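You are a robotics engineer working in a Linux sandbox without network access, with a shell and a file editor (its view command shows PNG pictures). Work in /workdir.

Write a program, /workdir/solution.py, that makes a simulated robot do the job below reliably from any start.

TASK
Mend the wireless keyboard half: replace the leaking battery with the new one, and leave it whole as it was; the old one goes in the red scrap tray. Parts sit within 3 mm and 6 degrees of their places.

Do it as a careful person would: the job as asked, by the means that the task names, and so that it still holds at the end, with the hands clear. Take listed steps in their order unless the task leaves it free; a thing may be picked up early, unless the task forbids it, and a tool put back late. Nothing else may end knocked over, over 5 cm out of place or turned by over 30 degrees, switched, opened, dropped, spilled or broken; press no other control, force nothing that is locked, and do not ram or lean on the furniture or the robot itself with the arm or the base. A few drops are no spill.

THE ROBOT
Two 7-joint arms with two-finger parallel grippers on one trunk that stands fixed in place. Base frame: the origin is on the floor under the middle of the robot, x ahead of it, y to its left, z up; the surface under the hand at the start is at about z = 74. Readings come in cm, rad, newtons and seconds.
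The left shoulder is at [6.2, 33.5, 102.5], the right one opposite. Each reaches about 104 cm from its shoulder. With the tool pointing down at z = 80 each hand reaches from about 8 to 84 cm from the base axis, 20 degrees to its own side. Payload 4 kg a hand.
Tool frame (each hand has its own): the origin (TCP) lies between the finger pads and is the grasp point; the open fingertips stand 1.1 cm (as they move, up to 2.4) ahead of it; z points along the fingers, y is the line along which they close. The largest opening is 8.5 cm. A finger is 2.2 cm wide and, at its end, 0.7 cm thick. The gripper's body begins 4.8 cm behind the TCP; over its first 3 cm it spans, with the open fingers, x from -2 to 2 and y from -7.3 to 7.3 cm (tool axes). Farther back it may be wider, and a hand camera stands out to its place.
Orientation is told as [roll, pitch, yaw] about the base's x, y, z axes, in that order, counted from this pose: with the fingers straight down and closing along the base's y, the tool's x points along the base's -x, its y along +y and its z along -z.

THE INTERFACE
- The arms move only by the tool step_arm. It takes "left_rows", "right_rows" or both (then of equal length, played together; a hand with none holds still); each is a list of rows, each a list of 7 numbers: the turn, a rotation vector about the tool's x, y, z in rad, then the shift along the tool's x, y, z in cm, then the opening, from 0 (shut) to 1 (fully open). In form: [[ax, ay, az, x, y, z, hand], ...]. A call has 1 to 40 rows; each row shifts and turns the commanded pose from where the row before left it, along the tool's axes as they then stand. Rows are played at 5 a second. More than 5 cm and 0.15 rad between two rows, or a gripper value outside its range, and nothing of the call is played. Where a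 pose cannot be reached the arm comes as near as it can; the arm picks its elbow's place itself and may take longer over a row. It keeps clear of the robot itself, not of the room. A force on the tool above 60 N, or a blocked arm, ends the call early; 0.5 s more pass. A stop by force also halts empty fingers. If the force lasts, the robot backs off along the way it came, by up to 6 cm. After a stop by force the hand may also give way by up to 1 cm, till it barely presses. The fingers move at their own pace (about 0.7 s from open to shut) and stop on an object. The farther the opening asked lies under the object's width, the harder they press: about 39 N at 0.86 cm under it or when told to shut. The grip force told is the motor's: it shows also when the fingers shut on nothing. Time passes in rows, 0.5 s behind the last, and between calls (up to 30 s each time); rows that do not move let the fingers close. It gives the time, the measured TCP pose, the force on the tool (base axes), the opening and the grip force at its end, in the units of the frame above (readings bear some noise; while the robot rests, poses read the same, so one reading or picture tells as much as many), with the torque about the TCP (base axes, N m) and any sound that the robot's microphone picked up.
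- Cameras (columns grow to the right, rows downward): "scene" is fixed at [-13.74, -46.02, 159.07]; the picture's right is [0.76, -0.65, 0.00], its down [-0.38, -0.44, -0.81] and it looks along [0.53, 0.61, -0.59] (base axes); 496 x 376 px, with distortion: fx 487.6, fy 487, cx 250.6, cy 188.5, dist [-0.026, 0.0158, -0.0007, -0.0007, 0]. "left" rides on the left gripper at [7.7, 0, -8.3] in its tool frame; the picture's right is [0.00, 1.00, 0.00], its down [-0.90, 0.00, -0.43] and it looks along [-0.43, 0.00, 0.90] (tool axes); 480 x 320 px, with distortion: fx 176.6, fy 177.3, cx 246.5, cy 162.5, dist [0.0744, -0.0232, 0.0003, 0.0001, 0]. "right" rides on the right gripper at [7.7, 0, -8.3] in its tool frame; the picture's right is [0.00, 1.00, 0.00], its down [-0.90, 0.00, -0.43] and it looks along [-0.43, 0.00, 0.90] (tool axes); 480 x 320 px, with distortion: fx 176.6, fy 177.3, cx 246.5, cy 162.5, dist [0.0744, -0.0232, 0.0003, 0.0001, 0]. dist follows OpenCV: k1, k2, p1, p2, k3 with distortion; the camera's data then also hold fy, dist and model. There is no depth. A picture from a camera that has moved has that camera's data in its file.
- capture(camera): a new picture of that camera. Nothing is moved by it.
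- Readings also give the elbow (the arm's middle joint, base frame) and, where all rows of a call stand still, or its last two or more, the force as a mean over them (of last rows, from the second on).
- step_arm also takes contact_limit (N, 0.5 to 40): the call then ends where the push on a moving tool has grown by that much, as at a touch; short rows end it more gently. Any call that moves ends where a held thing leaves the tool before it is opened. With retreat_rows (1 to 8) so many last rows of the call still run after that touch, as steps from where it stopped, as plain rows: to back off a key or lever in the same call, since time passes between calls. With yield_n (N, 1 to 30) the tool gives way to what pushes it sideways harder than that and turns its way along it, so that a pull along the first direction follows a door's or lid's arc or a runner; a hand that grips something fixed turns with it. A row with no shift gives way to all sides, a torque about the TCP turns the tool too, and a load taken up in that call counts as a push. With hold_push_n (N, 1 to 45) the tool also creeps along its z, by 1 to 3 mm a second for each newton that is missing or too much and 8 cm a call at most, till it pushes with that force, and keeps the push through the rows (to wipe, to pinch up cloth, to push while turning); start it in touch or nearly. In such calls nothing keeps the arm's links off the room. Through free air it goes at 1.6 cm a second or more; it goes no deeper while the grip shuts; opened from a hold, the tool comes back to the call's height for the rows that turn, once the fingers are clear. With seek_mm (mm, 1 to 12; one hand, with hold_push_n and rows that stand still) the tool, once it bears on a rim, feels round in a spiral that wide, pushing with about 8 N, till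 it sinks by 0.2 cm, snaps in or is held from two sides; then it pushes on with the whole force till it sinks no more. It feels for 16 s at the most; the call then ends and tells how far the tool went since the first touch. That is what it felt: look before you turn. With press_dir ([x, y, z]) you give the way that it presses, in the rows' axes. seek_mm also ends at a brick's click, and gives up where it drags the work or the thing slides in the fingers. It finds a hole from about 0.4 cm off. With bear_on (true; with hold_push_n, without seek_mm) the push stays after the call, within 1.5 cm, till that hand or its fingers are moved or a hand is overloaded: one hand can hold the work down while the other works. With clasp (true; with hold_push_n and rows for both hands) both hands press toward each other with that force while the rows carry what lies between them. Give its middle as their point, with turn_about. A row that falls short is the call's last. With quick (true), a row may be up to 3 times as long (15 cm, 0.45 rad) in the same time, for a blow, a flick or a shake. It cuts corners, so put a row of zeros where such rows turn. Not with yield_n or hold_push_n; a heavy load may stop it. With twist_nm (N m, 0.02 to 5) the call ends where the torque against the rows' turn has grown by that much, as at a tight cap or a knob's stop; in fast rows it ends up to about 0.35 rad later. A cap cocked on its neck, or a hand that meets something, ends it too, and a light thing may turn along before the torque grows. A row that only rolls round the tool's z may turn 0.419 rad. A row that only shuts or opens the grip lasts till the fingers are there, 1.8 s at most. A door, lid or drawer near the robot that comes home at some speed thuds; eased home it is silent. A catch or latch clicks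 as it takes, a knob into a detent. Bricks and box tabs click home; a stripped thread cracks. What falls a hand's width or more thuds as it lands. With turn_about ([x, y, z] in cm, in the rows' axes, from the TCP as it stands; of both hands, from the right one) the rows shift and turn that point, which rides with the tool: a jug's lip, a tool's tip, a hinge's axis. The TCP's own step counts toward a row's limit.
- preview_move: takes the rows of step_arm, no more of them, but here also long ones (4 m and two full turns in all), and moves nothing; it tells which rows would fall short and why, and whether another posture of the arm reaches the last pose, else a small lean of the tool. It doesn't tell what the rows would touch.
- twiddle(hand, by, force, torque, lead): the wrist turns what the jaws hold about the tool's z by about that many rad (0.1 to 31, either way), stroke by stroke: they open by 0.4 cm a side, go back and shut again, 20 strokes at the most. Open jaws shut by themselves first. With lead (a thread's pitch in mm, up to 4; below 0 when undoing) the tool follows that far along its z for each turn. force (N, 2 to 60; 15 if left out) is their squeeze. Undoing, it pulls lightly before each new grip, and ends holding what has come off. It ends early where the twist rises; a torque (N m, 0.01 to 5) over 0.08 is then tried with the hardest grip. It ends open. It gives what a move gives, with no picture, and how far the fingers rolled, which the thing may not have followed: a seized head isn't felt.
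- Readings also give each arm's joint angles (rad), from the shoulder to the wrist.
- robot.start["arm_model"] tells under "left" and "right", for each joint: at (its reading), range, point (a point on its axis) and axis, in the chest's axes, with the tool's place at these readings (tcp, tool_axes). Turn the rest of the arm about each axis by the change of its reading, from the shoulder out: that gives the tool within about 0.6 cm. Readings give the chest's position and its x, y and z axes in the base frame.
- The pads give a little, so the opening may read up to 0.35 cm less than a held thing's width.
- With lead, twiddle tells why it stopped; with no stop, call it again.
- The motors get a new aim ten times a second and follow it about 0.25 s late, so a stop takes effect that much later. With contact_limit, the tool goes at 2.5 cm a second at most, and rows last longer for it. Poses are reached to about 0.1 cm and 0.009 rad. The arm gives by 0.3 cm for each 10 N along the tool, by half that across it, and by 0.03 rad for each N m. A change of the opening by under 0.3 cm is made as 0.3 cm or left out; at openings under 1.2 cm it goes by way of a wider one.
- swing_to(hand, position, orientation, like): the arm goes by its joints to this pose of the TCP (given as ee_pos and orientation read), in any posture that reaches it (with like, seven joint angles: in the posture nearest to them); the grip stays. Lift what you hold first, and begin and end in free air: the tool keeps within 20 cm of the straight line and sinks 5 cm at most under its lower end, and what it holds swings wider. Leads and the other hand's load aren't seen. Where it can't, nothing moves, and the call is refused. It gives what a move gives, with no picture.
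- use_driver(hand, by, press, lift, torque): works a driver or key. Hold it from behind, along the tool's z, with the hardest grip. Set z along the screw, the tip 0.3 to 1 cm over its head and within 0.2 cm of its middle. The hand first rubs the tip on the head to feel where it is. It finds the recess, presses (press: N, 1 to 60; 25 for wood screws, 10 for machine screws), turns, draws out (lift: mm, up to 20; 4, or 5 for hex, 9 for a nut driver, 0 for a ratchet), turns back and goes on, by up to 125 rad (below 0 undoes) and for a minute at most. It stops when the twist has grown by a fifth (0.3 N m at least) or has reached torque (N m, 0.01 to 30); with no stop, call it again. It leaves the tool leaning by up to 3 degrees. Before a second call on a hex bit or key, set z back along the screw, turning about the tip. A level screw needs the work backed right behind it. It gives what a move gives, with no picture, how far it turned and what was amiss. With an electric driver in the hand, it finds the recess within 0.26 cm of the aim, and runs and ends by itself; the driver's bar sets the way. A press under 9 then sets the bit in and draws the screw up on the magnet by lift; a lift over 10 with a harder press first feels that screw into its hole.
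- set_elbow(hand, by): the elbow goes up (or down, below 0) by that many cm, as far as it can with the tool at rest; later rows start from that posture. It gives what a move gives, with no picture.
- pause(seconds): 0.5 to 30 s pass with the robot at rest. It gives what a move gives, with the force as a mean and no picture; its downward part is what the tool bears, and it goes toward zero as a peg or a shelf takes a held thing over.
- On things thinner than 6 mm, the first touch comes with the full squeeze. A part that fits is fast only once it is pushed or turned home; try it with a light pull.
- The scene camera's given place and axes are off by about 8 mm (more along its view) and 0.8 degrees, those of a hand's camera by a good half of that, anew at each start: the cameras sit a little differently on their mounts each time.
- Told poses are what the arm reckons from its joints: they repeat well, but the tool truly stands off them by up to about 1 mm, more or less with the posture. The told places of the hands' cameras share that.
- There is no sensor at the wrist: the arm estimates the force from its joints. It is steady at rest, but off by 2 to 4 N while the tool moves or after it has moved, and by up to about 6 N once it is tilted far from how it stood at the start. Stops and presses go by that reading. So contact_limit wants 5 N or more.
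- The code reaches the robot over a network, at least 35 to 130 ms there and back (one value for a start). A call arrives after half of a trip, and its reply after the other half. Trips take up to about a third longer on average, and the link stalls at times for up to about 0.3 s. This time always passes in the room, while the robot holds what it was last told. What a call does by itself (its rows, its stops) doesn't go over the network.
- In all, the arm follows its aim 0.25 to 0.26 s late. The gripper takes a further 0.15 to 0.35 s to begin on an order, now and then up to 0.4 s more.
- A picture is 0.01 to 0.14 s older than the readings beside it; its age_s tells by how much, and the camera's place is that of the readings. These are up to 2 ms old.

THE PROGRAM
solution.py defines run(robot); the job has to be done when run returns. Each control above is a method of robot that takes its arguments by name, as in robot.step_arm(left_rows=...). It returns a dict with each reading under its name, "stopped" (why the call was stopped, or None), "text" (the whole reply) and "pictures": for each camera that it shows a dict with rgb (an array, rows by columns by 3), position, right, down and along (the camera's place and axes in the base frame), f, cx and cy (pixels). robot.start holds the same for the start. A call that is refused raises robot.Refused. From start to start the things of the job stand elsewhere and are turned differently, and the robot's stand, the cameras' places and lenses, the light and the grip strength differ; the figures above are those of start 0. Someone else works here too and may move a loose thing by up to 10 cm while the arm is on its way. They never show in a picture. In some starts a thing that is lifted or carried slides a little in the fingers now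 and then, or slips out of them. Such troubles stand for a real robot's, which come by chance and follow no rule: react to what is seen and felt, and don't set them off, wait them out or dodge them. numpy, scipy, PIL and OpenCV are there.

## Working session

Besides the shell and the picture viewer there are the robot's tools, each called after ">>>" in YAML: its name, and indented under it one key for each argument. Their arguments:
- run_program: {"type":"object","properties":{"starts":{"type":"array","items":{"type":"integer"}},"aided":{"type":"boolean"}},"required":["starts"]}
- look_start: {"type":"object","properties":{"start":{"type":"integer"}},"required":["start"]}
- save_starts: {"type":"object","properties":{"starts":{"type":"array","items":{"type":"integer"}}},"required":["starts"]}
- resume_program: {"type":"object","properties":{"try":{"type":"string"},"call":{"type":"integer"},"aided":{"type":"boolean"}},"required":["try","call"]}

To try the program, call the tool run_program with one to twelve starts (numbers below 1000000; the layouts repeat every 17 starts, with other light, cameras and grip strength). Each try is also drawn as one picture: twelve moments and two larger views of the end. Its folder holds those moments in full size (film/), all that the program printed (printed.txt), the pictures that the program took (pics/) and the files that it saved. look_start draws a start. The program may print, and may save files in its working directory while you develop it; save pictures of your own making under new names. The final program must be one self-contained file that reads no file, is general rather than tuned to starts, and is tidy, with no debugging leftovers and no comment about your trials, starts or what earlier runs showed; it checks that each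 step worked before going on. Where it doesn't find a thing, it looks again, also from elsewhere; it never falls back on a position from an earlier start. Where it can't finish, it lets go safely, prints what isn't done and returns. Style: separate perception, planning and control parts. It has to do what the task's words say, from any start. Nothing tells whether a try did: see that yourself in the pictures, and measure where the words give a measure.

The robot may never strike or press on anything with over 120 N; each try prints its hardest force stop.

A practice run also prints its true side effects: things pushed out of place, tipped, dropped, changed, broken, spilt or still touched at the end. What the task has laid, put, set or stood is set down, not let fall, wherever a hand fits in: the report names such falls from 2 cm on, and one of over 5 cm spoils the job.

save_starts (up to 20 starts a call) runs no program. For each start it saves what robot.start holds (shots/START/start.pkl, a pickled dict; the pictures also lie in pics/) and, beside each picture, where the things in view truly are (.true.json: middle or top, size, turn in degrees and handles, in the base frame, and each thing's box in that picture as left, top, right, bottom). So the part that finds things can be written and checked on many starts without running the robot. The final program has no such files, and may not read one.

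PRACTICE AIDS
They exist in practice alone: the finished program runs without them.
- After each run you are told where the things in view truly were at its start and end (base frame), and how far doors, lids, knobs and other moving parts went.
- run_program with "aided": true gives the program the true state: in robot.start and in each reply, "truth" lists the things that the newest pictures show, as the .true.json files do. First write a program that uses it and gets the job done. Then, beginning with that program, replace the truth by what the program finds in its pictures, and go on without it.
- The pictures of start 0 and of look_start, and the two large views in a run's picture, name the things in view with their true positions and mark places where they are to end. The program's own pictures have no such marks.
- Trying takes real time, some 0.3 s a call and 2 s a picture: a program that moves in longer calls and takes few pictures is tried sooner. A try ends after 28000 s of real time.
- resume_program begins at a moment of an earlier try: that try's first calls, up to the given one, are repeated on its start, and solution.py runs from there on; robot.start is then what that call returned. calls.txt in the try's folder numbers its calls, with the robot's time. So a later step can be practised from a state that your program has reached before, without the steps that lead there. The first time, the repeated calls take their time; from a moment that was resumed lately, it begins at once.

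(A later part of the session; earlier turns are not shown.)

View /workdir/dev/all_left.png

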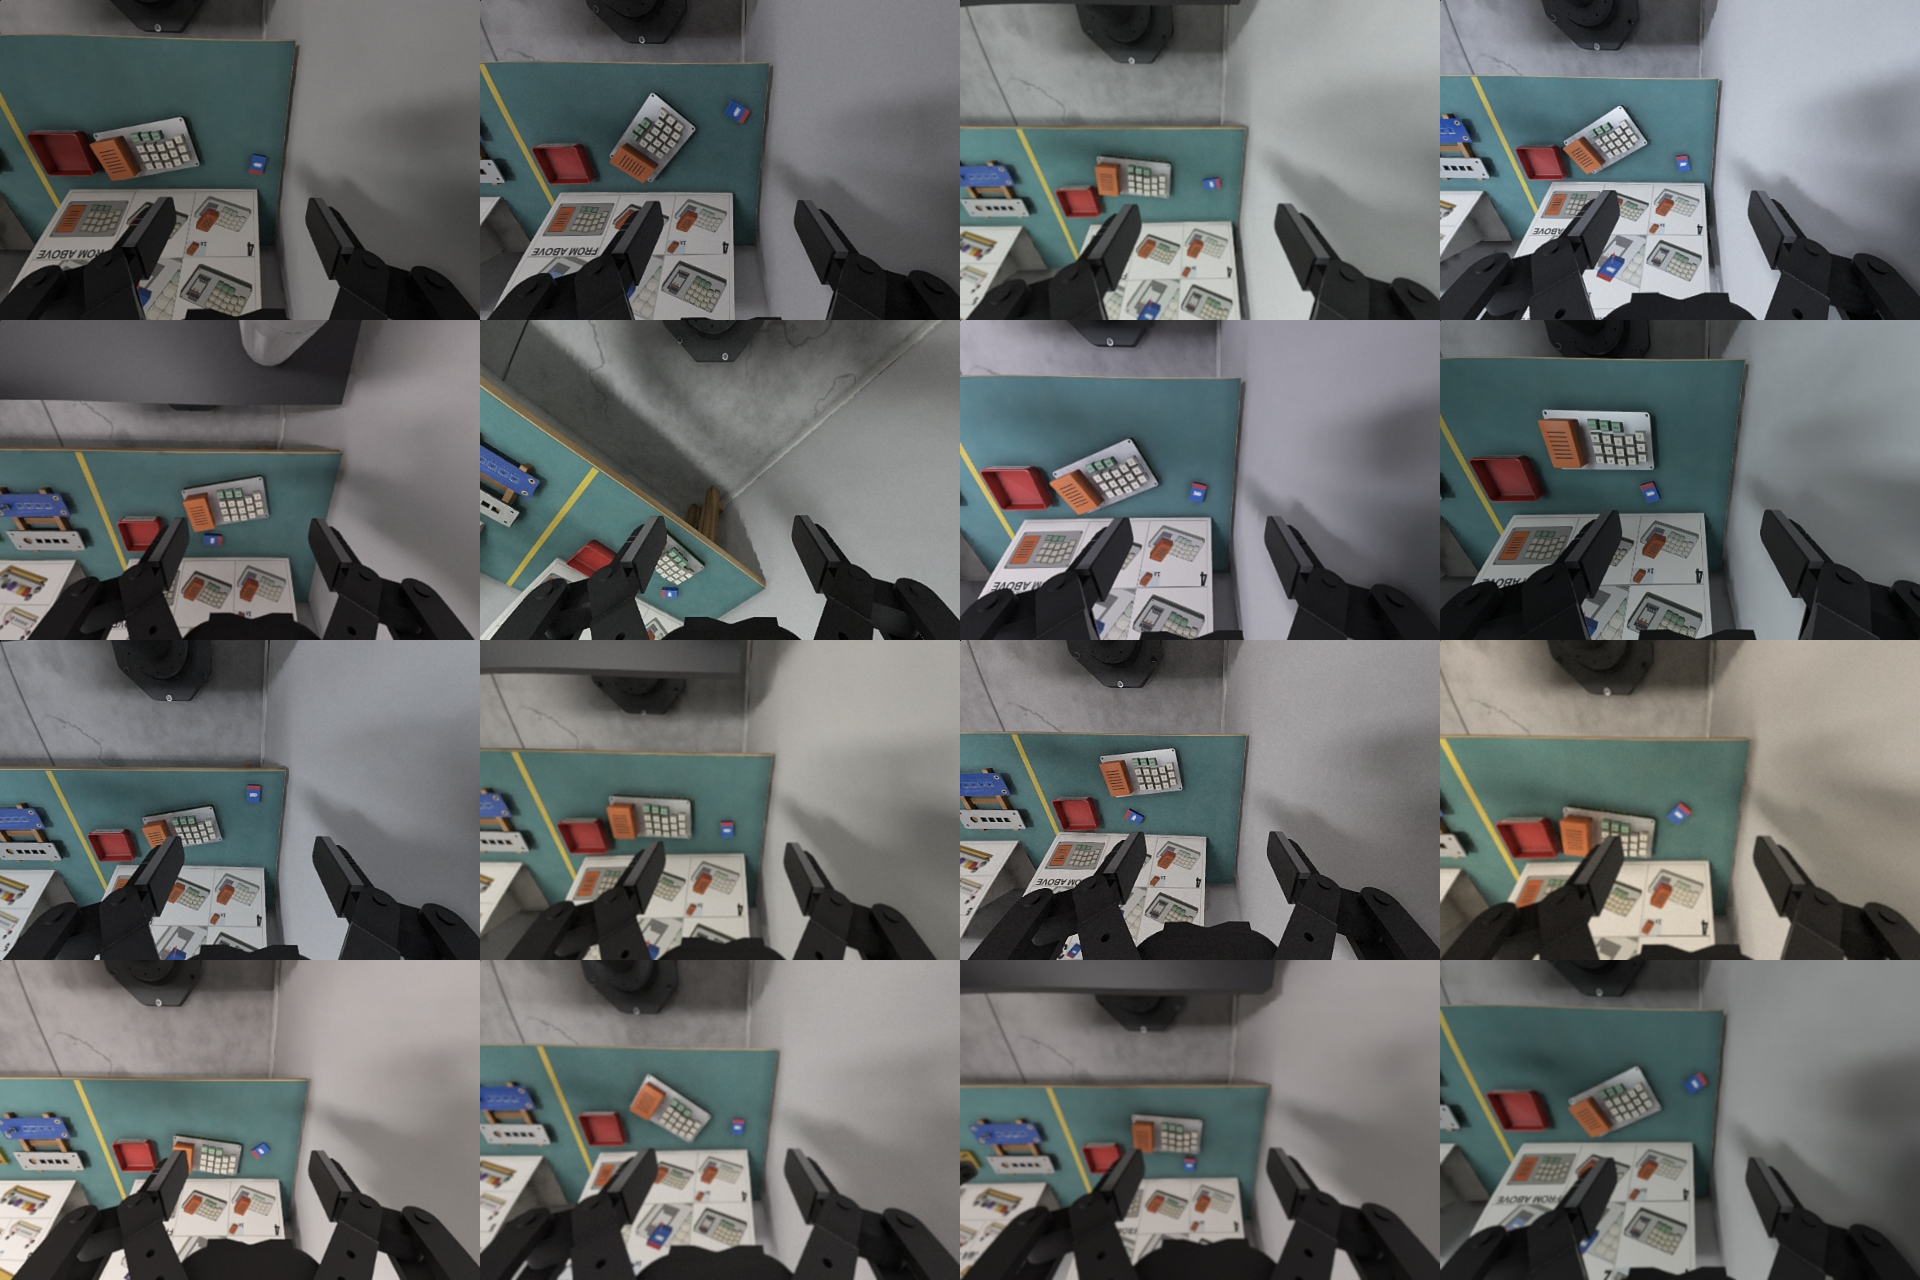

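View /workdir/dev/all_scene.png

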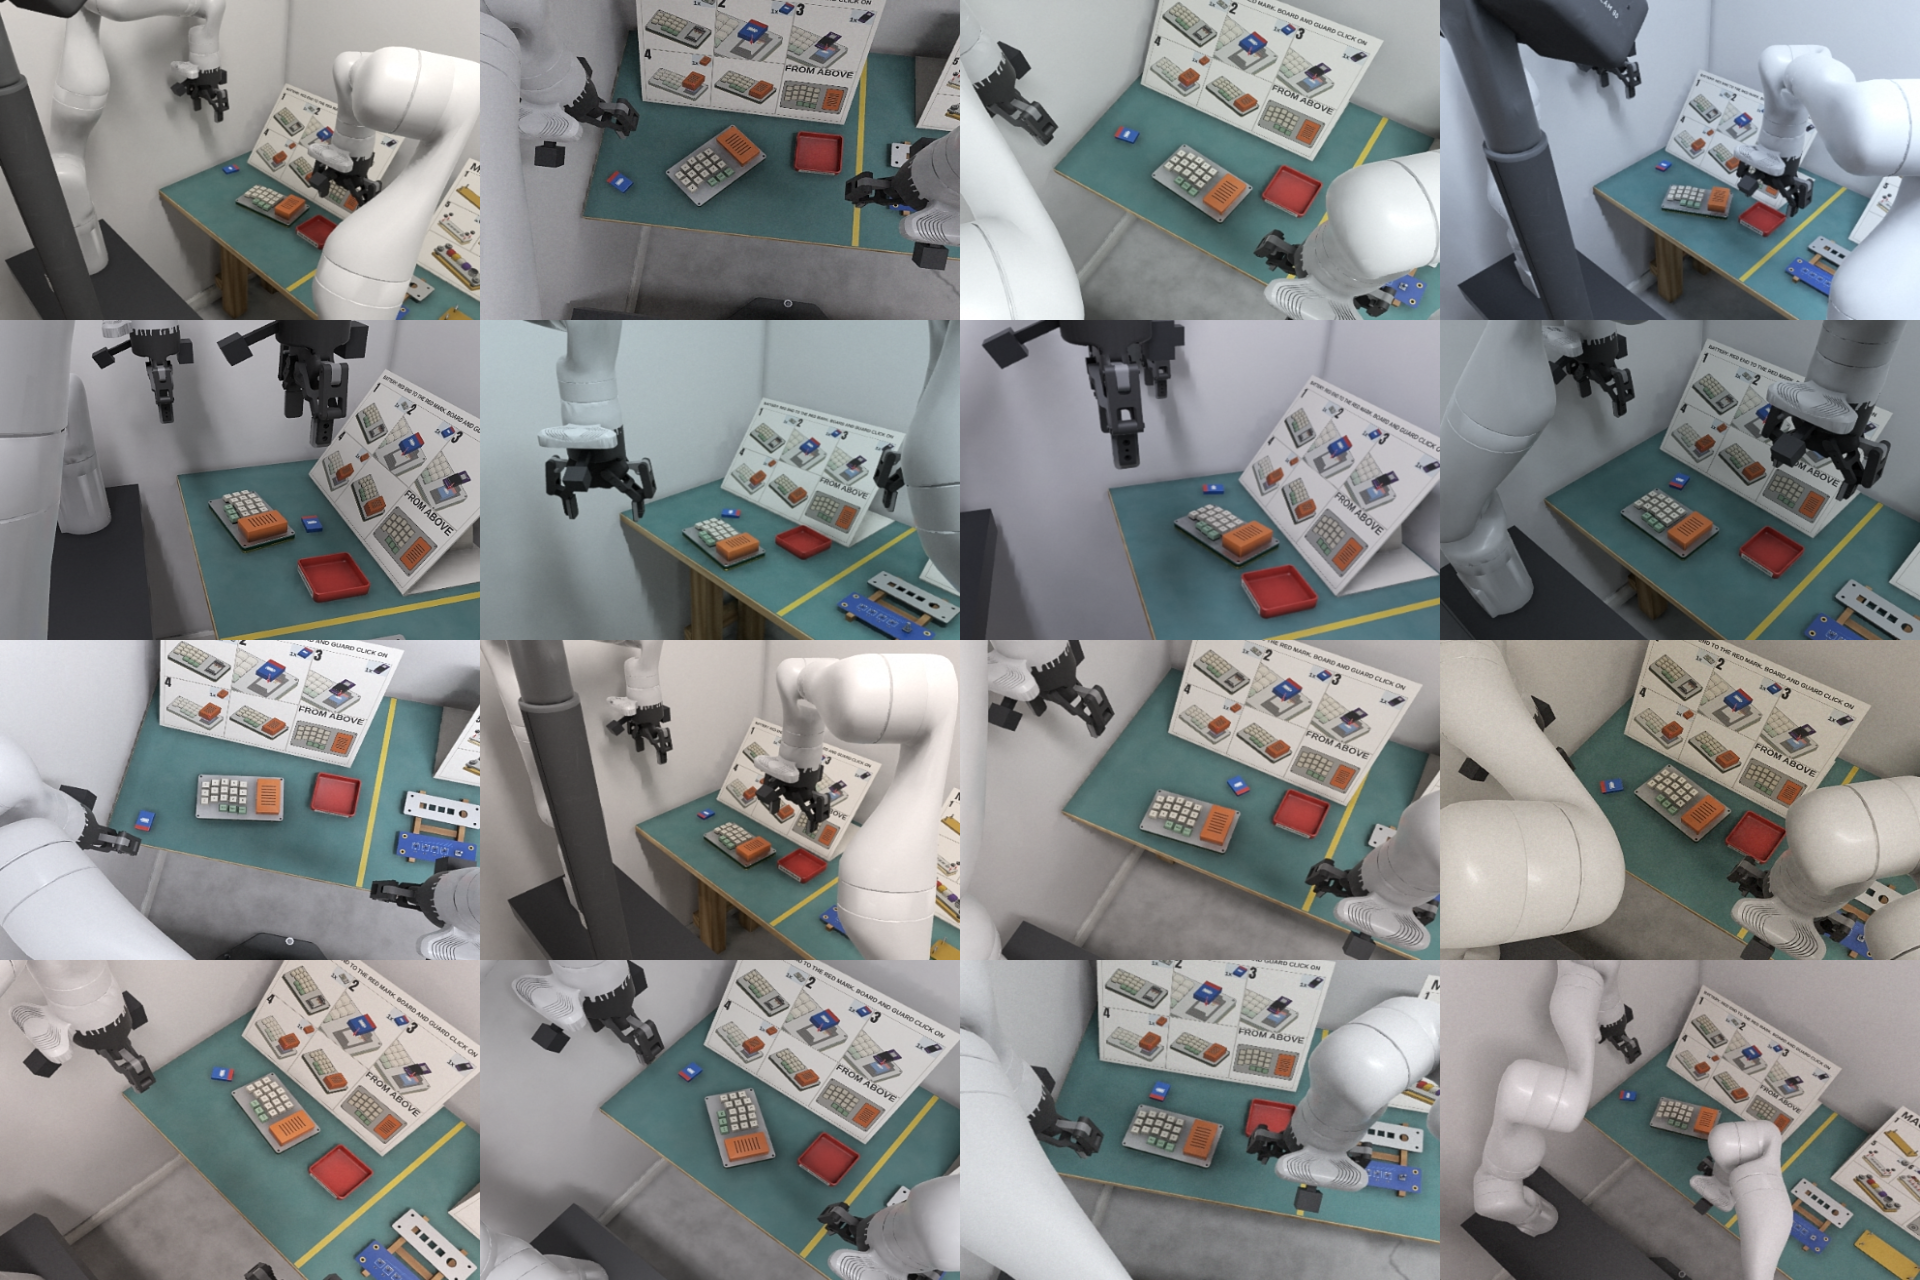

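```bash
cd /workdir; cat > dev/base.py <<'E'
import numpy as np, cv2, pickle, os, json
from scipy.spatial.transform import Rotation as Rot
np.set_printoptions(precision=3, suppress=True, linewidth=200)
R0=np.diag([-1.,1,-1])
def rz(d): return Rot.from_euler('z',d,degrees=True).as_matrix()
def ry(d): return Rot.from_euler('y',d,degrees=True).as_matrix()
def rx(d): return Rot.from_euler('x',d,degrees=True).as_matrix()
class B:
    def __init__(s,robot):
        s.r=robot; s.last=robot.start; s.truth={}; s.upd(robot.start)
        s.g={h:(min(1,s.last[h+'_width']/8.5) if s.last[h+'_grasp_force']<3 else 0.0) for h in('left','right')}
        s.n=0
    def upd(s,rep):
        for t in rep.get('truth',[]) or []:
            if isinstance(t,dict) and 'centre' in t: s.truth[t['name']]=t
        if 'left_ee_pos' in rep: s.last=rep
        return rep
    def pose(s,h):
        return np.array(s.last[h+'_ee_pos'],float), Rot.from_euler('xyz',s.last[h+'_orientation']).as_matrix()@R0
    def rows(s,h,p,R,g,step=3.0,astep=0.14,start=None):
        p0,Rr=start or s.pose(h)
        if R is None: R=Rr
        rv=Rot.from_matrix(Rr.T@R).as_rotvec(); d=np.array(p)-p0
        n=int(max(1,np.ceil(np.linalg.norm(d)/step),np.ceil(np.linalg.norm(rv)/astep)))
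        rows=[]
        for i in range(n):
            Ri=Rr@Rot.from_rotvec(rv*i/n).as_matrix()
            rows.append([*map(float,rv/n),*map(float,Ri.T@d/n),float(g)])
        return rows
    def show(s,h,tag=''):
        l=s.last
        extra=[x for x in l['text'].split('\n') if not x.startswith(('left_','right_','chest','t:'))]
        print(tag,h,'t',l['t'],l[h+'_ee_pos'],l[h+'_orientation'],'F',l[h+'_ft_force'],'M',l[h+'_moment'],'w',l[h+'_width'],'gf',l[h+'_grasp_force'],l['stopped'],[e[:300] for e in extra])
    def go(s,h,p,R=None,g=None,step=3.0,tag='',**k):
        if g is not None: s.g[h]=g
        rows=s.rows(h,p,R,s.g[h],step)
        for i in range(0,len(rows),40):
            rep=s.upd(s.r.step_arm(**{h+'_rows':rows[i:i+40]},**k)); s.show(h,tag)
            if rep['stopped']: break
        return rep
    def grip(s,h,g,tag='grip'):
        s.g[h]=g
        rep=s.upd(s.r.step_arm(**{h+'_rows':[[0]*6+[g]]*3})); s.show(h,tag); return rep
    def cap(s,c,name):
        rep=s.upd(s.r.capture(camera=c)); p=rep['pictures'][c]
        d=dict(p); d['tool']={h:s.pose(h) for h in('left','right')}; d['truth']=dict(s.truth); d['cam']=c; d['width']={h:s.last[h+'_width'] for h in('left','right')}
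        pickle.dump(d,open(f'{name}.pkl','wb'))
        return rep
    def pt(s):
        for n,t in s.truth.items():
            if 'macro' not in n and 'four' not in n and 'rest' not in n: print('   ',t)
E
cat > dev/e1.py <<'E'
def run(robot):
    b=B(robot); print(os.getcwd(), os.listdir('.')); b.pt()
    G=b.truth['controller guard']; c=np.array(G['centre']); yaw=G['yaw']+90
    R=rz(yaw)@R0
    rep=b.go('left',c+[0,0,14],R)
    print(rep.keys(), rep['pictures'].keys()); print(rep['text'])
    rep=b.cap('left','a0'); print(rep.keys(), rep['text'])
    b.go('left',c+[2,0,4.5],R); b.cap('left','a1')
    b.go('left',c+[0,0,4.5],rz(yaw-90)@R0); b.cap('left','a2')
    N=b.truth['new battery']; n=np.array(N['centre'])
    b.go('left',c+[0,0,8],R)
    b.go('left',n+[0,0,8],R0)
    b.go('left',n+[2,0,3],R0); b.cap('left','a3')
    b.go('left',n+[0,0,15],R0)
    L=np.array(b.truth['battery leaflet']['centre'])
    for i,dy in enumerate([13,0,-13]):
        b.go('left',L+[-2,dy,13],ry(-25)@R0); b.cap('left',f'l{i}')
    print(robot.preview_move(left_rows=[[0,0,0,-80,0,0,1]]))
E
cat dev/base.py dev/e1.py > solution.py
```

```text
(no output)
```

>>> run_program:
  starts: [7]
  aided: true

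```text
start 7: the program ran to its end; ended at 20 s after 18 calls; force stops 0; side effects: none; picture: runs/002_start7/film.png
truly, at the start (base frame, cm): wireless keyboard half middle [37.6, 24.4, 75.5], turned -91.0 degrees; new battery middle [48.5, 31.8, 74.5], turned 107.0 degrees; controller guard middle [37.6, 18.8, 77.1], turned -91.0 degrees; red scrap tray top [45.0, 5.0, 74.4], turned -90.0 degrees; red scrap tray middle [45.0, 5.0, 75.2], turned -90.0 degrees; battery leaflet middle [63.7, 22.5, 87.3], turned -90.0 degrees; macro pad board middle [36.8, -17.0, 76.4], turned -89.0 degrees; four-key switch plate middle [46.2, -17.0, 75.7], turned -91.0 degrees; board rest middle [41.5, -17.0, 74.7], turned -90.0 degrees
truly, at the end (base frame, cm): wireless keyboard half middle [37.6, 24.4, 75.5], turned -91.0 degrees; new battery middle [48.5, 31.8, 74.5], turned 107.0 degrees; controller guard middle [37.6, 18.8, 77.1], turned -91.0 degrees; red scrap tray top [45.0, 5.0, 74.4], turned -90.0 degrees; battery leaflet middle [63.7, 22.5, 87.3], turned -90.0 degrees; red scrap tray middle [45.0, 5.0, 75.2], turned -90.0 degrees; macro pad board middle [36.8, -17.0, 76.4], turned -89.0 degrees; four-key switch plate middle [46.2, -17.0, 75.7], turned -91.0 degrees; board rest middle [41.5, -17.0, 74.7], turned -90.0 degrees
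]
 left t 13.2 [50.55, 31.84, 77.48] [-0.005, 0.0, 0.005] F [0.0, 0.5, 0.1] M [0.03, -0.03, 0.08] w 8.53 gf 0.0 None ["left joints allow a turn about the tool's z of: [5.934, 0.0]"]
 left t 14.8 [48.47, 31.73, 89.59] [-0.002, 0.0, 0.003] F [-0.9, -1.6, -1.4] M [0.34, -0.24, -0.22] w 8.53 gf 0.1 None ["left joints allow a turn about the tool's z of: [6.109, -0.698]"]
 left t 16.6 [61.75, 35.5, 100.29] [0.003, -0.436, -0.004] F [1.9, 0.6, -0.3] M [-0.33, 0.16, 0.06] w 8.53 gf 0.1 None ["left joints allow a turn about the tool's z of: [5.76, -0.873]"]
 left t 18.3 [61.68, 22.41, 100.35] [0.005, -0.438, -0.002] F [1.3, -0.1, -1.0] M [0.13, 0.11, 0.01] w 8.53 gf 0.1 None ["left joints allow a turn about the tool's z of: [6.283, -0.524]"]
 left t 20.3 [61.69, 9.49, 100.31] [-0.002, -0.433, 0.004] F [0.5, 0.1, 0.1] M [-0.15, 0.16, -0.05] w 8.53 gf 0.1 None ["left joints allow a turn about the tool's z of: [6.283, 0.0]"]
{'stopped': None, 'text': 'left hand would fall short: row 1 (row 1: the arm would meet the other arm; short by 77.0 cm and 0.0 rad; no clear posture reaches the last pose from here)', 'left hand would fall short': 'row 1 (row 1: the arm would meet the other arm; short by 77.0 cm and 0.0 rad; no clear posture reaches the last pose from here)', 'truth': [{'name': 'wireless keyboard half', 'centre': [37.6, 24.4, 75.5], 'size': [17.6, 10.4, 3.1], 'yaw': -91.0, 'tilt': 0, 'foot_top_z': [74.0, 77.1]}, {'name': 'new battery', 'centre': [48.5, 31.8, 74.5], 'size': [3.0, 4.4, 1.1], 'yaw': 107.0, 'tilt': 0, 'foot_top_z': [74.0, 75.1]}, {'name': 'controller guard', 'centre': [37.6, 18.8, 77.1], 'size': [4.6, 7.8, 2.8], 'yaw': -91.0, 'tilt': 0, 'foot_top_z': [75.7, 78.5]}, {'name': 'red scrap tray', 'top': [45.0, 5.0, 74.4], 'size': [8.2, 8.2], 'yaw': -90.0}, {'name': 'battery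 leaflet', 'centre': [63.7, 22.5, 87.3], 'size': [42.0, 19.3, 26.5], 'yaw': -90.0, 'tilt': 0, 'foot_top_z': [74.0, 100.5]}, {'name': 'red scrap tray', 'centre': [45.0, 5.0, 75.2], 'size': [9.0, 9.0, 2.4], 'yaw': -90.0, 'tilt': 0, 'foot_top_z': [74.0, 76.4]}, {'name': 'macro pad board', 'centre': [36.8, -17.0, 76.4], 'size': [15.6, 5.6, 2.1], 'yaw': -89.0, 'tilt': 0, 'foot_top_z': [75.4, 77.5]}, {'name': 'four-key switch plate', 'centre': [46.2, -17.0, 75.7], 'size': [15.6, 5.6, 0.5], 'yaw': -91.0, 'tilt': 0, 'foot_top_z': [75.4, 75.9]}, {'name': 'board rest', 'centre': [41.5, -17.0, 74.7], 'size': [10.2, 17.0, 1.4], 'yaw': -90.0, 'tilt': 0, 'foot_top_z': [74.0, 75.4]}], 'pictures': {}}
```

```bash
cd /workdir; ls -R runs/002_start7; cut -c1-700 runs/002_start7/printed.txt | head -80; cat runs/002_start7/calls.txt | cut -c1-200
cat > dev/mos.py <<'E'
import sys,pickle,cv2,numpy as np
d=sys.argv[1]; sc=float(sys.argv[2]); names=sys.argv[3:]
ims=[]
for n in names:
    if n.endswith('.png'): im=cv2.imread(f'{d}/{n}')
    else: im=pickle.load(open(f'{d}/{n}.pkl','rb'))['rgb'][:,:,::-1]
    im=cv2.resize(im,(int(480*sc),int(320*sc)),interpolation=cv2.INTER_CUBIC); cv2.putText(im,n,(5,20),0,0.6,(0,255,255),1); ims.append(im)
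k=2 if sc>=1.5 else 4
while len(ims)%k: ims.append(ims[0]*0)
cv2.imwrite('/workdir/dev/m.png',np.vstack([np.hstack(ims[i:i+k]) for i in range(0,len(ims),k)]))
E
python3 dev/mos.py runs/002_start7 2 a0 a1 a2 a3; cp dev/m.png dev/m2.png;  python3 dev/mos.py runs/002_start7 2 l0 l1 l2
```

```text
runs/002_start7:
a0.pkl
a1.pkl
a2.pkl
a3.pkl
calls.txt
film
film.png
l0.pkl
l1.pkl
l2.pkl
pics
printed.txt
solution.py

runs/002_start7/film:
00_0s.png
01_0s.png
02_7s.png
03_7s.png
04_7s.png
05_12s.png
06_12s.png
07_18s.png
08_18s.png
09_18s.png
10_20s.png
11_20s.png

runs/002_start7/pics:
000_left.json
000_left.png
000_right.json
000_right.png
000_scene.json
000_scene.png
002_left.json
002_left.png
004_left.json
004_left.png
007_left.json
007_left.png
012_left.json
012_left.png
015_left.json
015_left.png
018_left.json
018_left.png
020_left.json
020_left.png
/workdir/runs/002_start7 ['.link', 'solution.py', 'printed.txt', 'pics']
    {'name': 'wireless keyboard half', 'centre': [37.6, 24.4, 75.5], 'size': [17.6, 10.4, 3.1], 'yaw': -91.0, 'tilt': 0, 'foot_top_z': [74.0, 77.1]}
    {'name': 'new battery', 'centre': [48.5, 31.8, 74.5], 'size': [3.0, 4.4, 1.1], 'yaw': 107.0, 'tilt': 0, 'foot_top_z': [74.0, 75.1]}
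    {'name': 'controller guard', 'centre': [37.6, 18.8, 77.1], 'size': [4.6, 7.8, 2.8], 'yaw': -91.0, 'tilt': 0, 'foot_top_z': [75.7, 78.5]}
    {'name': 'red scrap tray', 'centre': [45.0, 5.0, 75.2], 'size': [9.0, 9.0, 2.4], 'yaw': -90.0, 'tilt': 0, 'foot_top_z': [74.0, 76.4]}
    {'name': 'battery leaflet', 'centre': [63.7, 22.5, 87.3], 'size': [42.0, 19.3, 26.5], 'yaw': -90.0, 'tilt': 0, 'foot_top_z': [74.0, 100.5]}
 left t 2.2 [37.57, 18.78, 91.04] [0.003, -0.004, -0.016] F [-0.1, 0.5, -0.1] M [-0.18, -0.12, 0.17] w 8.53 gf 0.0 None ["left joints allow a turn about the tool's z of: [6.283, -0.698]"]
dict_keys(['stopped', 'text', 't', 'left_ee_pos', 'left_orientation', 'left_ft_force', 'left_moment', 'left_width', 'left_grasp_force', 'left_joint angles', 'left_elbow', 'right_ee_pos', 'right_orientation', 'right_ft_force', 'right_moment', 'right_width', 'right_grasp_force', 'right_joint angles', 'right_elbow', "left joints allow a turn about the tool's z of", 'chest position', 'chest axes', 'truth', 'pictures']) dict_keys([])
t: 2.2
left_ee_pos: [37.57, 18.78, 91.04]
left_orientation: [0.003, -0.004, -0.016]
left_ft_force: [-0.1, 0.5, -0.1]
left_moment: [-0.18, -0.12, 0.17]
left_width: 8.53
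left_grasp_force: 0.0
left_joint angles: [-1.806, -0.902, -1.452, 2.007, -0.913, 1.388, -2.475]
left_elbow: [12.69, 0.32, 128.12]
right_ee_pos: [37.61, -0.2, 107.85]
right_orientation: [0.0, 0.0, -0.002]
right_ft_force: [-0.2, 0.4, 0.7]
right_moment: [-0.15, 0.1, 0.06]
right_width: 8.53
right_grasp_force: 0.1
right_joint angles: [0.792, 0.347, -0.012, 1.328, 0.003, 1.466, 2.337]
right_elbow: [16.4, -23.18, 142.11]
left joints allow a turn about the tool's z of: [6.283, -0.698]
chest position: [-0.02, -0.01, 102.47]
chest axes: [[1.0, 0.0, 0.0], [0.0, 1.0, 0.0001], [0.0, -0.0001, 1.0]]
dict_keys(['stopped', 'text', 'taken', 'truth', 'pictures']) taken
 left t 3.8 [39.61, 18.85, 81.57] [0.002, 0.005, -0.017] F [-0.1, -0.1, -0.3] M [0.0, 0.14, 0.24] w 8.53 gf 0.0 None ["left joints allow a turn about the tool's z of: [6.283, -0.175]"]
 left t 6.8 [37.58, 18.79, 81.61] [0.0, -0.008, -1.592] F [0.8, -0.1, -1.2] M [0.09, 0.04, 0.03] w 8.53 gf 0.2 None ["left joints allow a turn about the tool's z of: [4.887, -2.443]"]
 left t 9.8 [37.56, 18.78, 85.12] [0.007, -0.004, -0.007] F [-0.9, 0.2, 0.4] M [0.0, -0.3, -0.03] w 8.53 gf 0.0 None ["left joints allow a turn about the tool's z of: [6.283, -0.873]"]
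 left t 12.2 [48.58, 31.7, 82.34] [0.0, 0.003, -0.011] F [0.2, 1.5, -1.3] M [-0.19, -0.21, 0.26] w 8.53 gf 0.0 None ["left joints allow a turn about the tool's z of: [5.934, 0.0]"]
 left t 13.2 [50.55, 31.84, 77.48] [-0.005, 0.0, 0.005] F [0.0, 0.5, 0.1] M [0.03, -0.03, 0.08] w 8.53 gf 0.0 None ["left joints allow a turn about the tool's z of: [5.934, 0.0]"]
 left t 14.8 [48.47, 31.73, 89.59] [-0.002, 0.0, 0.003] F [-0.9, -1.6, -1.4] M [0.34, -0.24, -0.22] w 8.53 gf 0.1 None ["left joints allow a turn about the tool's z of: [6.109, -0.698]"]
 left t 16.6 [61.75, 35.5, 100.29] [0.003, -0.436, -0.004] F [1.9, 0.6, -0.3] M [-0.33, 0.16, 0.06] w 8.53 gf 0.1 None ["left joints allow a turn about the tool's z of: [5.76, -0.873]"]
 left t 18.3 [61.68, 22.41, 100.35] [0.005, -0.438, -0.002] F [1.3, -0.1, -1.0] M [0.13, 0.11, 0.01] w 8.53 gf 0.1 None ["left joints allow a turn about the tool's z of: [6.283, -0.524]"]
 left t 20.3 [61.69, 9.49, 100.31] [-0.002, -0.433, 0.004] F [0.5, 0.1, 0.1] M [-0.15, 0.16, -0.05] w 8.53 gf 0.1 None ["left joints allow a turn about the tool's z of: [6.283, 0.0]"]
{'stopped': None, 'text': 'left hand would fall short: row 1 (row 1: the arm would meet the other arm; short by 77.0 cm and 0.0 rad; no clear posture reaches the last pose from here)', 'left hand would fall short': 'row 1 (row 1: the arm would meet the other arm; short by 77.0 cm and 0.0 rad; no clear posture reaches the last pose from here)', 'truth': [{'name': 'wireless keyboard half', 'centre': [37.6, 24.4, 75.5], 'size': [17.6, 10.4, 3.1], 'yaw': -91.0, 'tilt': 0, 'foot_top_z': [74.0, 77.1]}, {'name': 'new battery', 'centre': [48.5, 31.8, 74.5], 'size': [3.0, 4.4, 1.1], 'yaw': 107.0, 'tilt': 0, 'foot_top_z': [74.0, 75.1]}, {'name': 'controller guard', 'centre': [37.6, 18.8, 77.1], 'size'
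1 2.2 s step_arm
2 2.2 s capture
3 3.8 s step_arm
4 3.8 s capture
5 6.8 s step_arm
6 6.8 s capture
7 9.8 s step_arm
8 12.2 s step_arm
9 13.2 s step_arm
10 13.3 s capture
11 14.8 s step_arm
12 16.6 s step_arm
13 16.7 s capture
14 18.3 s step_arm
15 18.3 s capture
16 20.3 s step_arm
17 20.3 s capture
18 20.4 s preview_move
```

View /workdir/dev/m2.png

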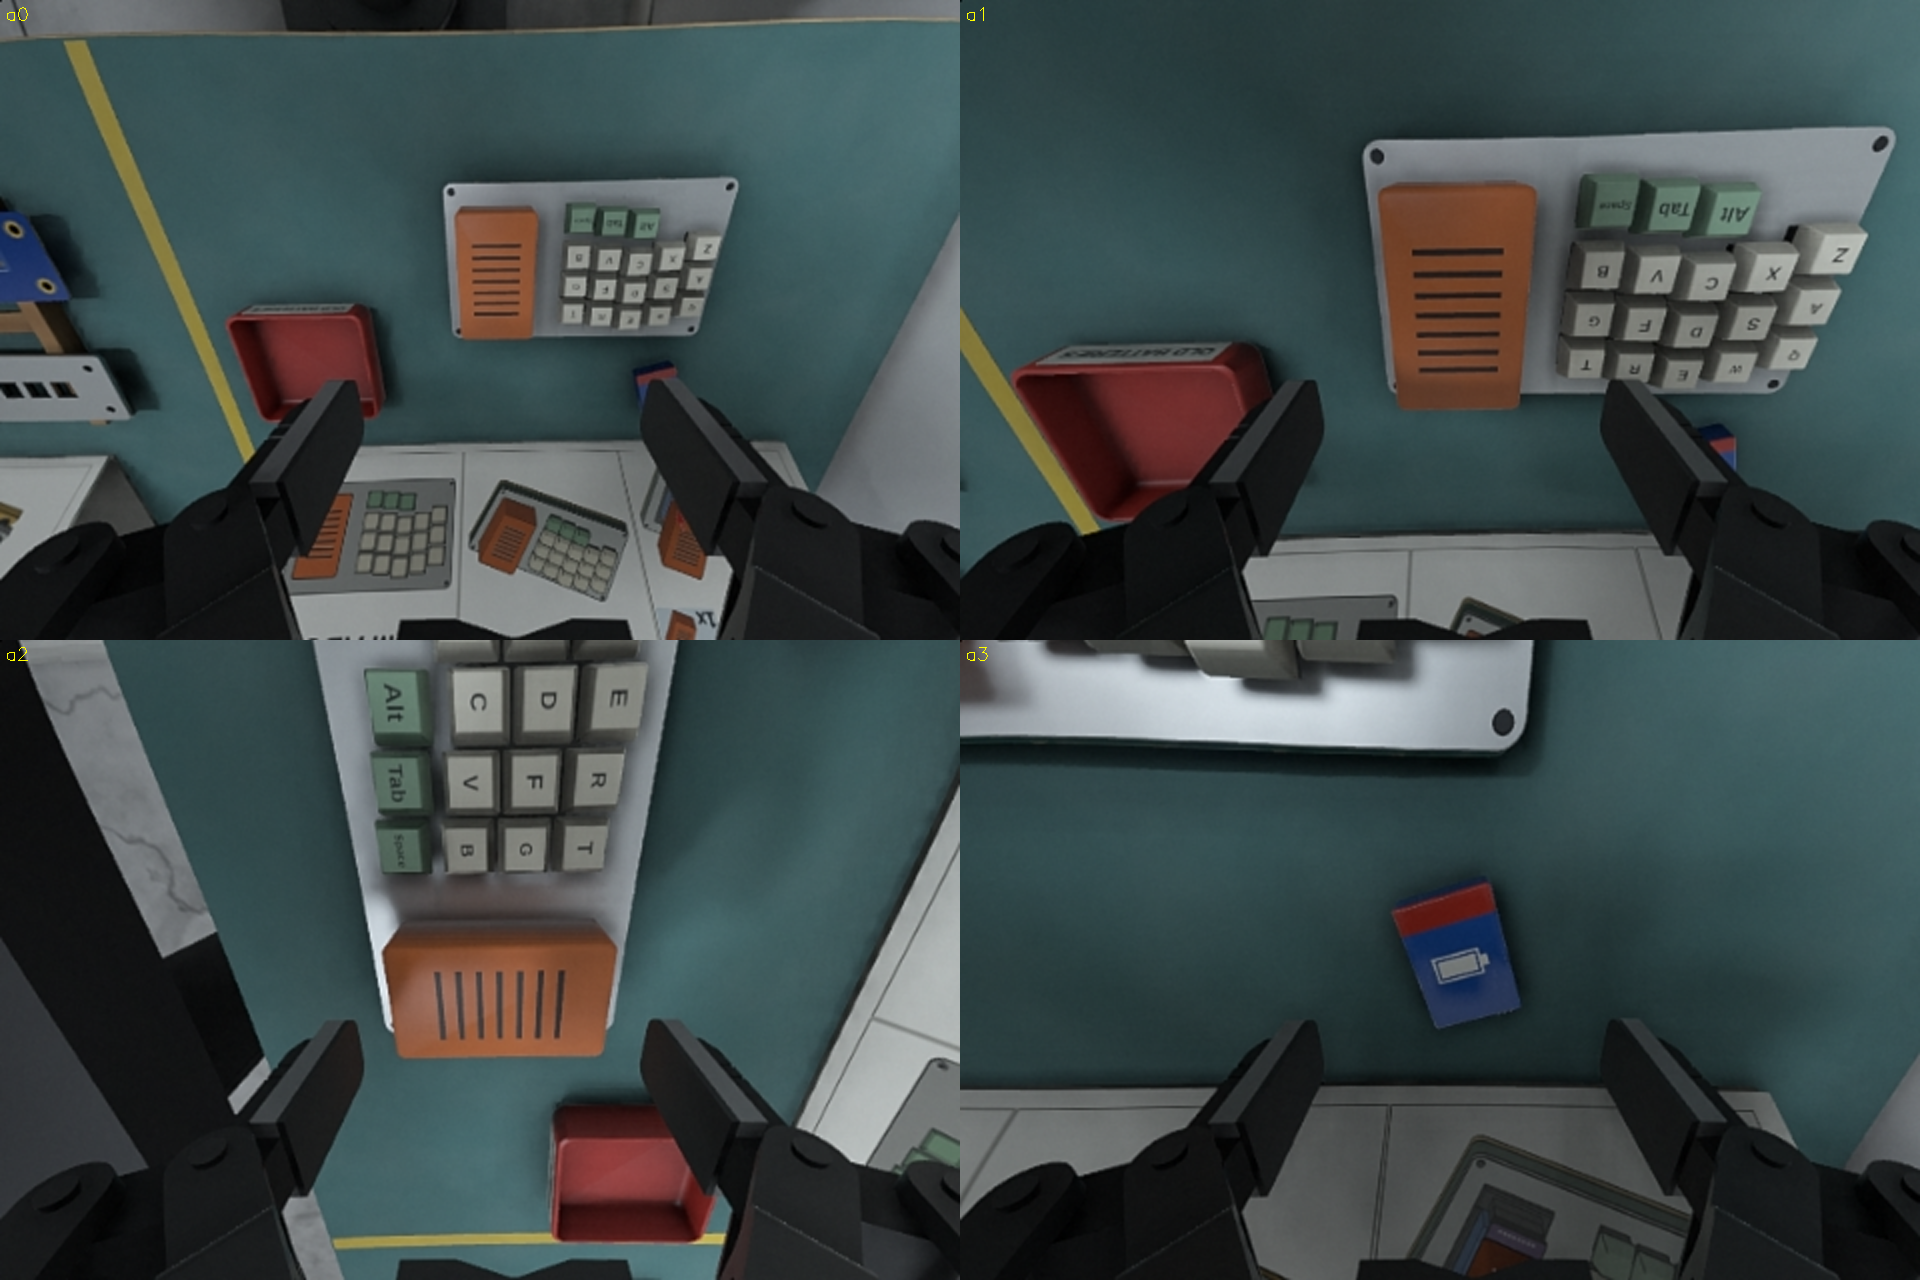

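View /workdir/dev/m.png

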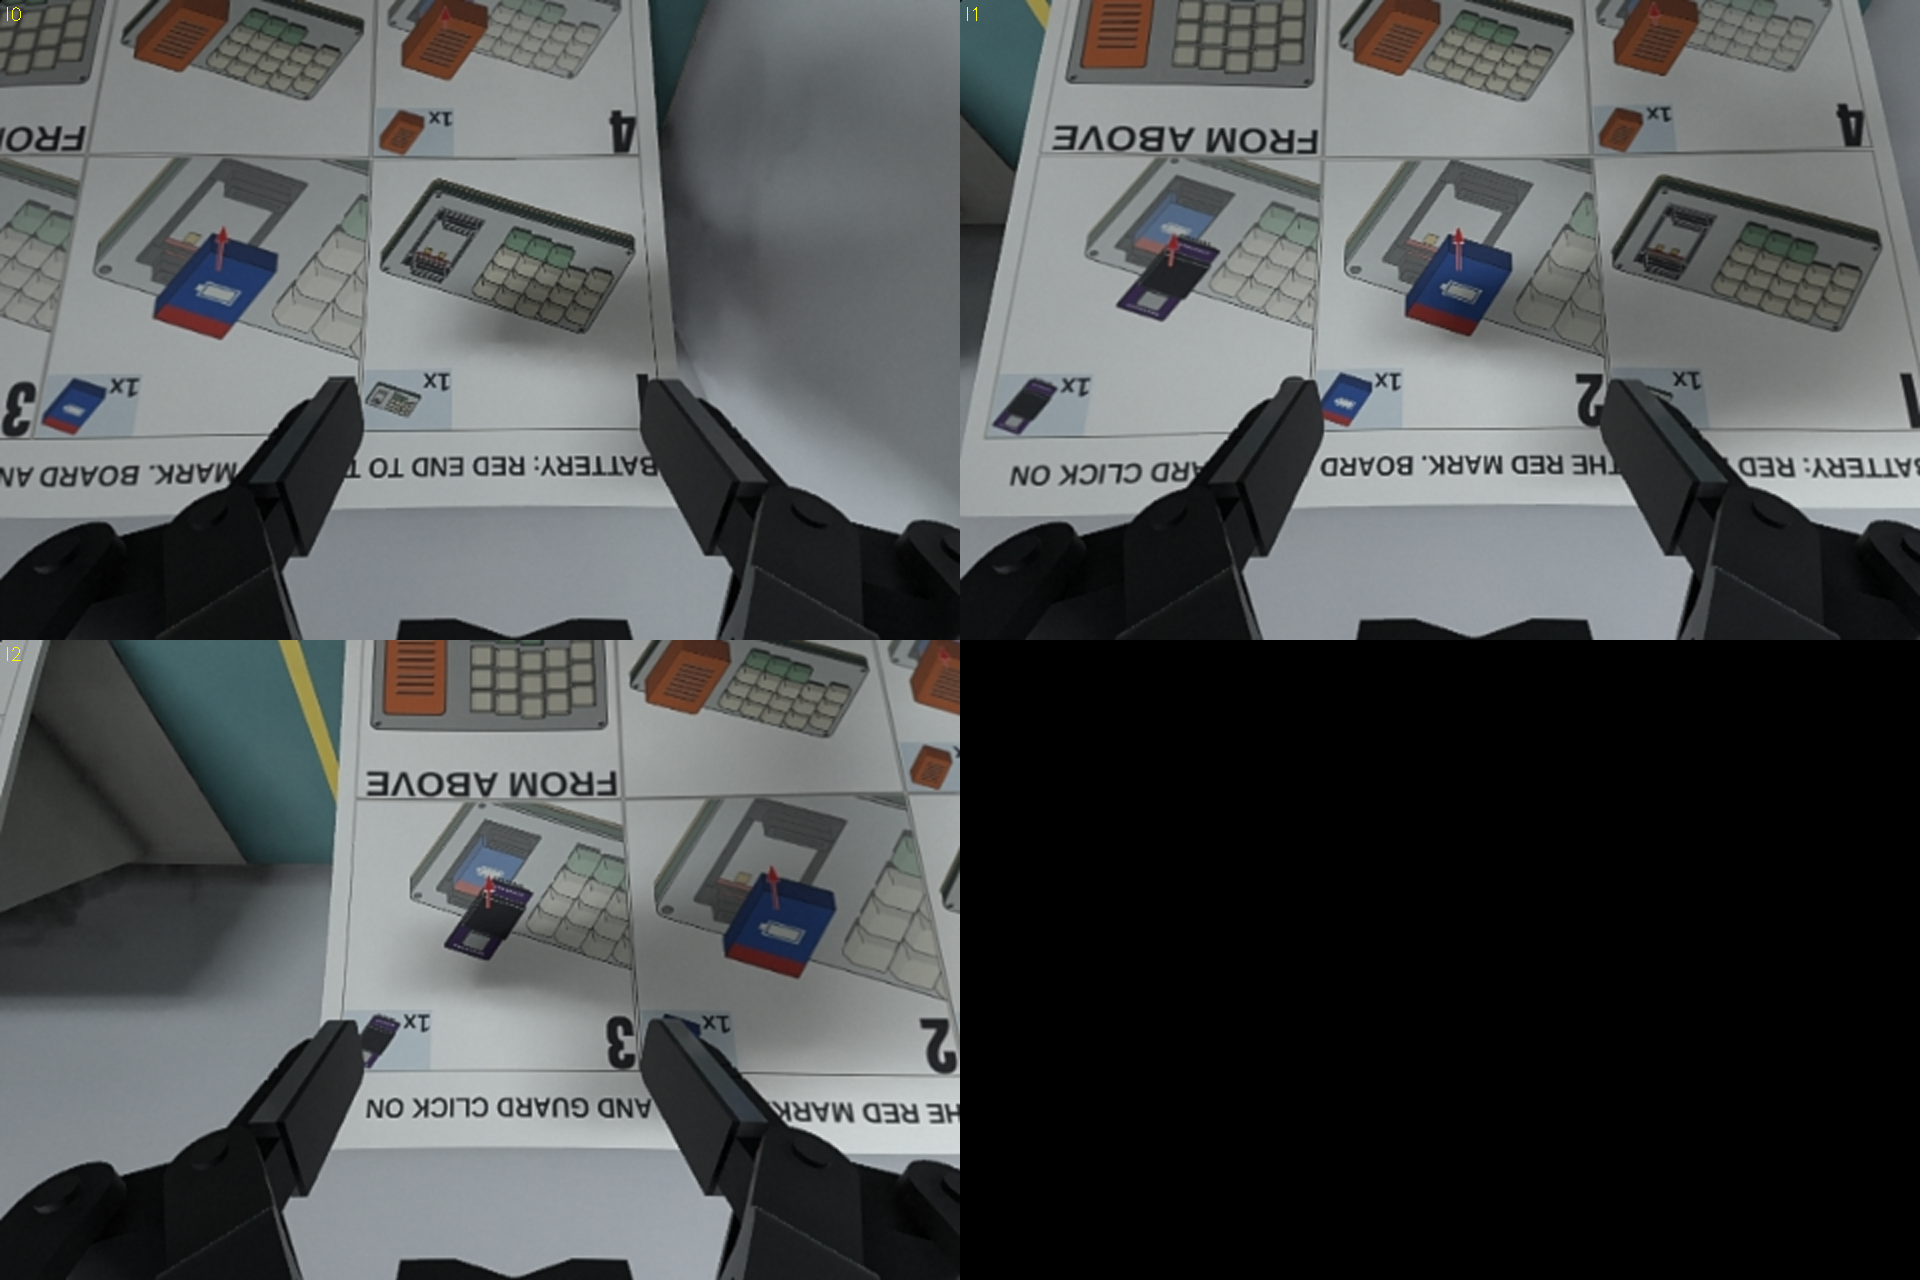

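View /workdir/runs/002_start7/film.png

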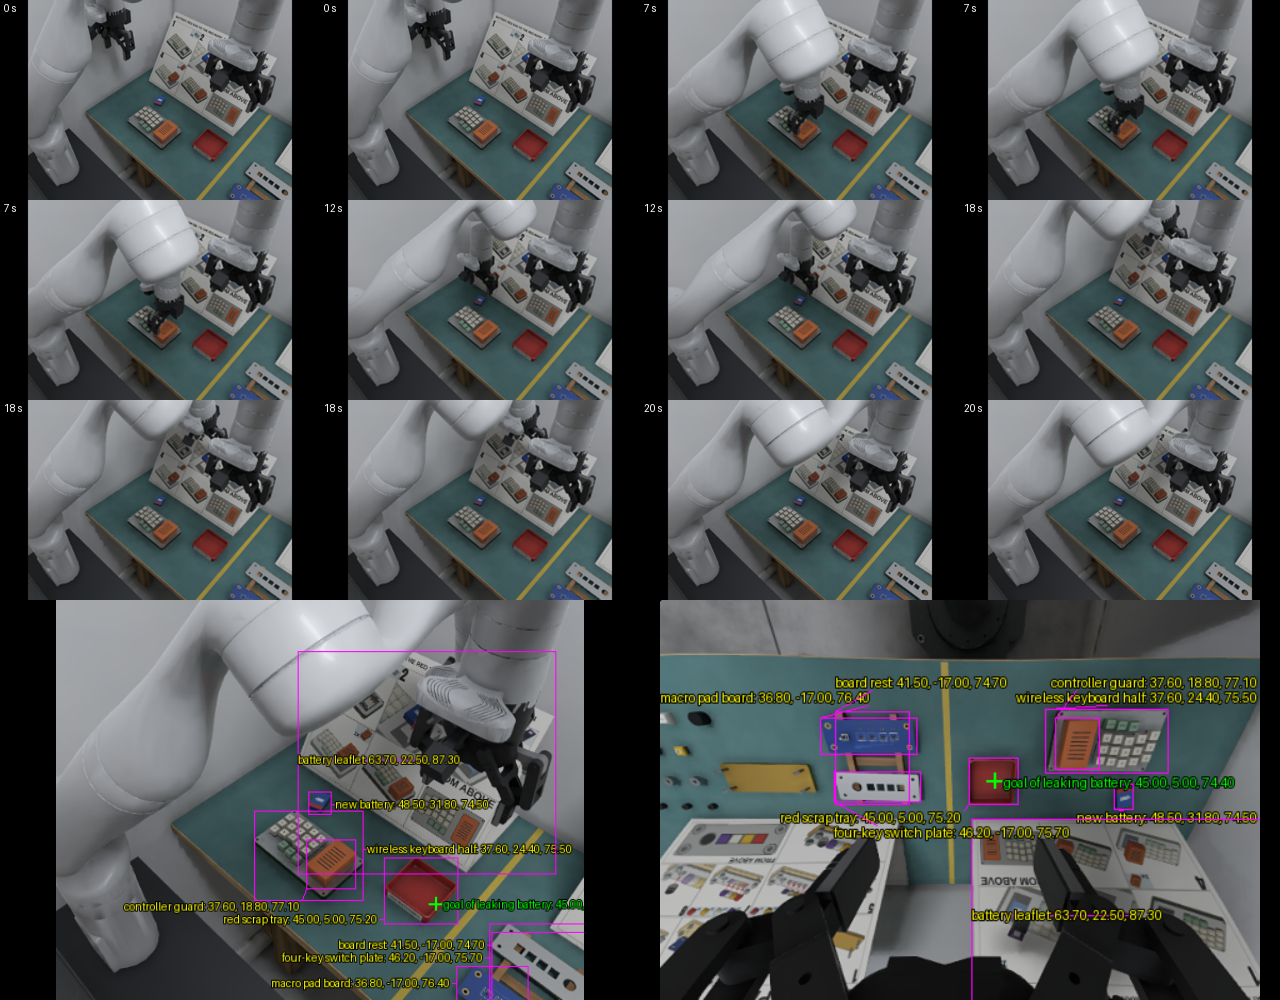

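```bash
cd /workdir; sed -i "s/('left_','right_','chest','t:')/('left_','right_','chest','t:','left joints allow','right joints allow')/" dev/base.py
cat > dev/e2.py <<'E'
def run(robot):
    b=B(robot)
    G=b.truth['controller guard']; c=np.array(G['centre']); yaw=G['yaw']+90
    R=rz(yaw)@R0
    b.go('left',c+[0,0,8],R,g=0.72)
    b.go('left',c+[0,0,1.5],R,step=1.5,contact_limit=10)
    b.cap('left','a0')
    b.grip('left',0.4)
    b.cap('left','a1')
    for i in range(8):
        b.upd(robot.step_arm(left_rows=[[0,0,0,0,0,-0.15,0.4]]+[[0]*6+[0.4]]*2)); b.show('left')
        print(b.truth['controller guard'],b.truth['wireless keyboard half'])
    b.go('left',c+[0,0,6],R,step=1)
    b.cap('left','a2'); b.cap('scene','s'); b.pt()
E
cat dev/base.py dev/e2.py > solution.py
```

```text
(no output)
```

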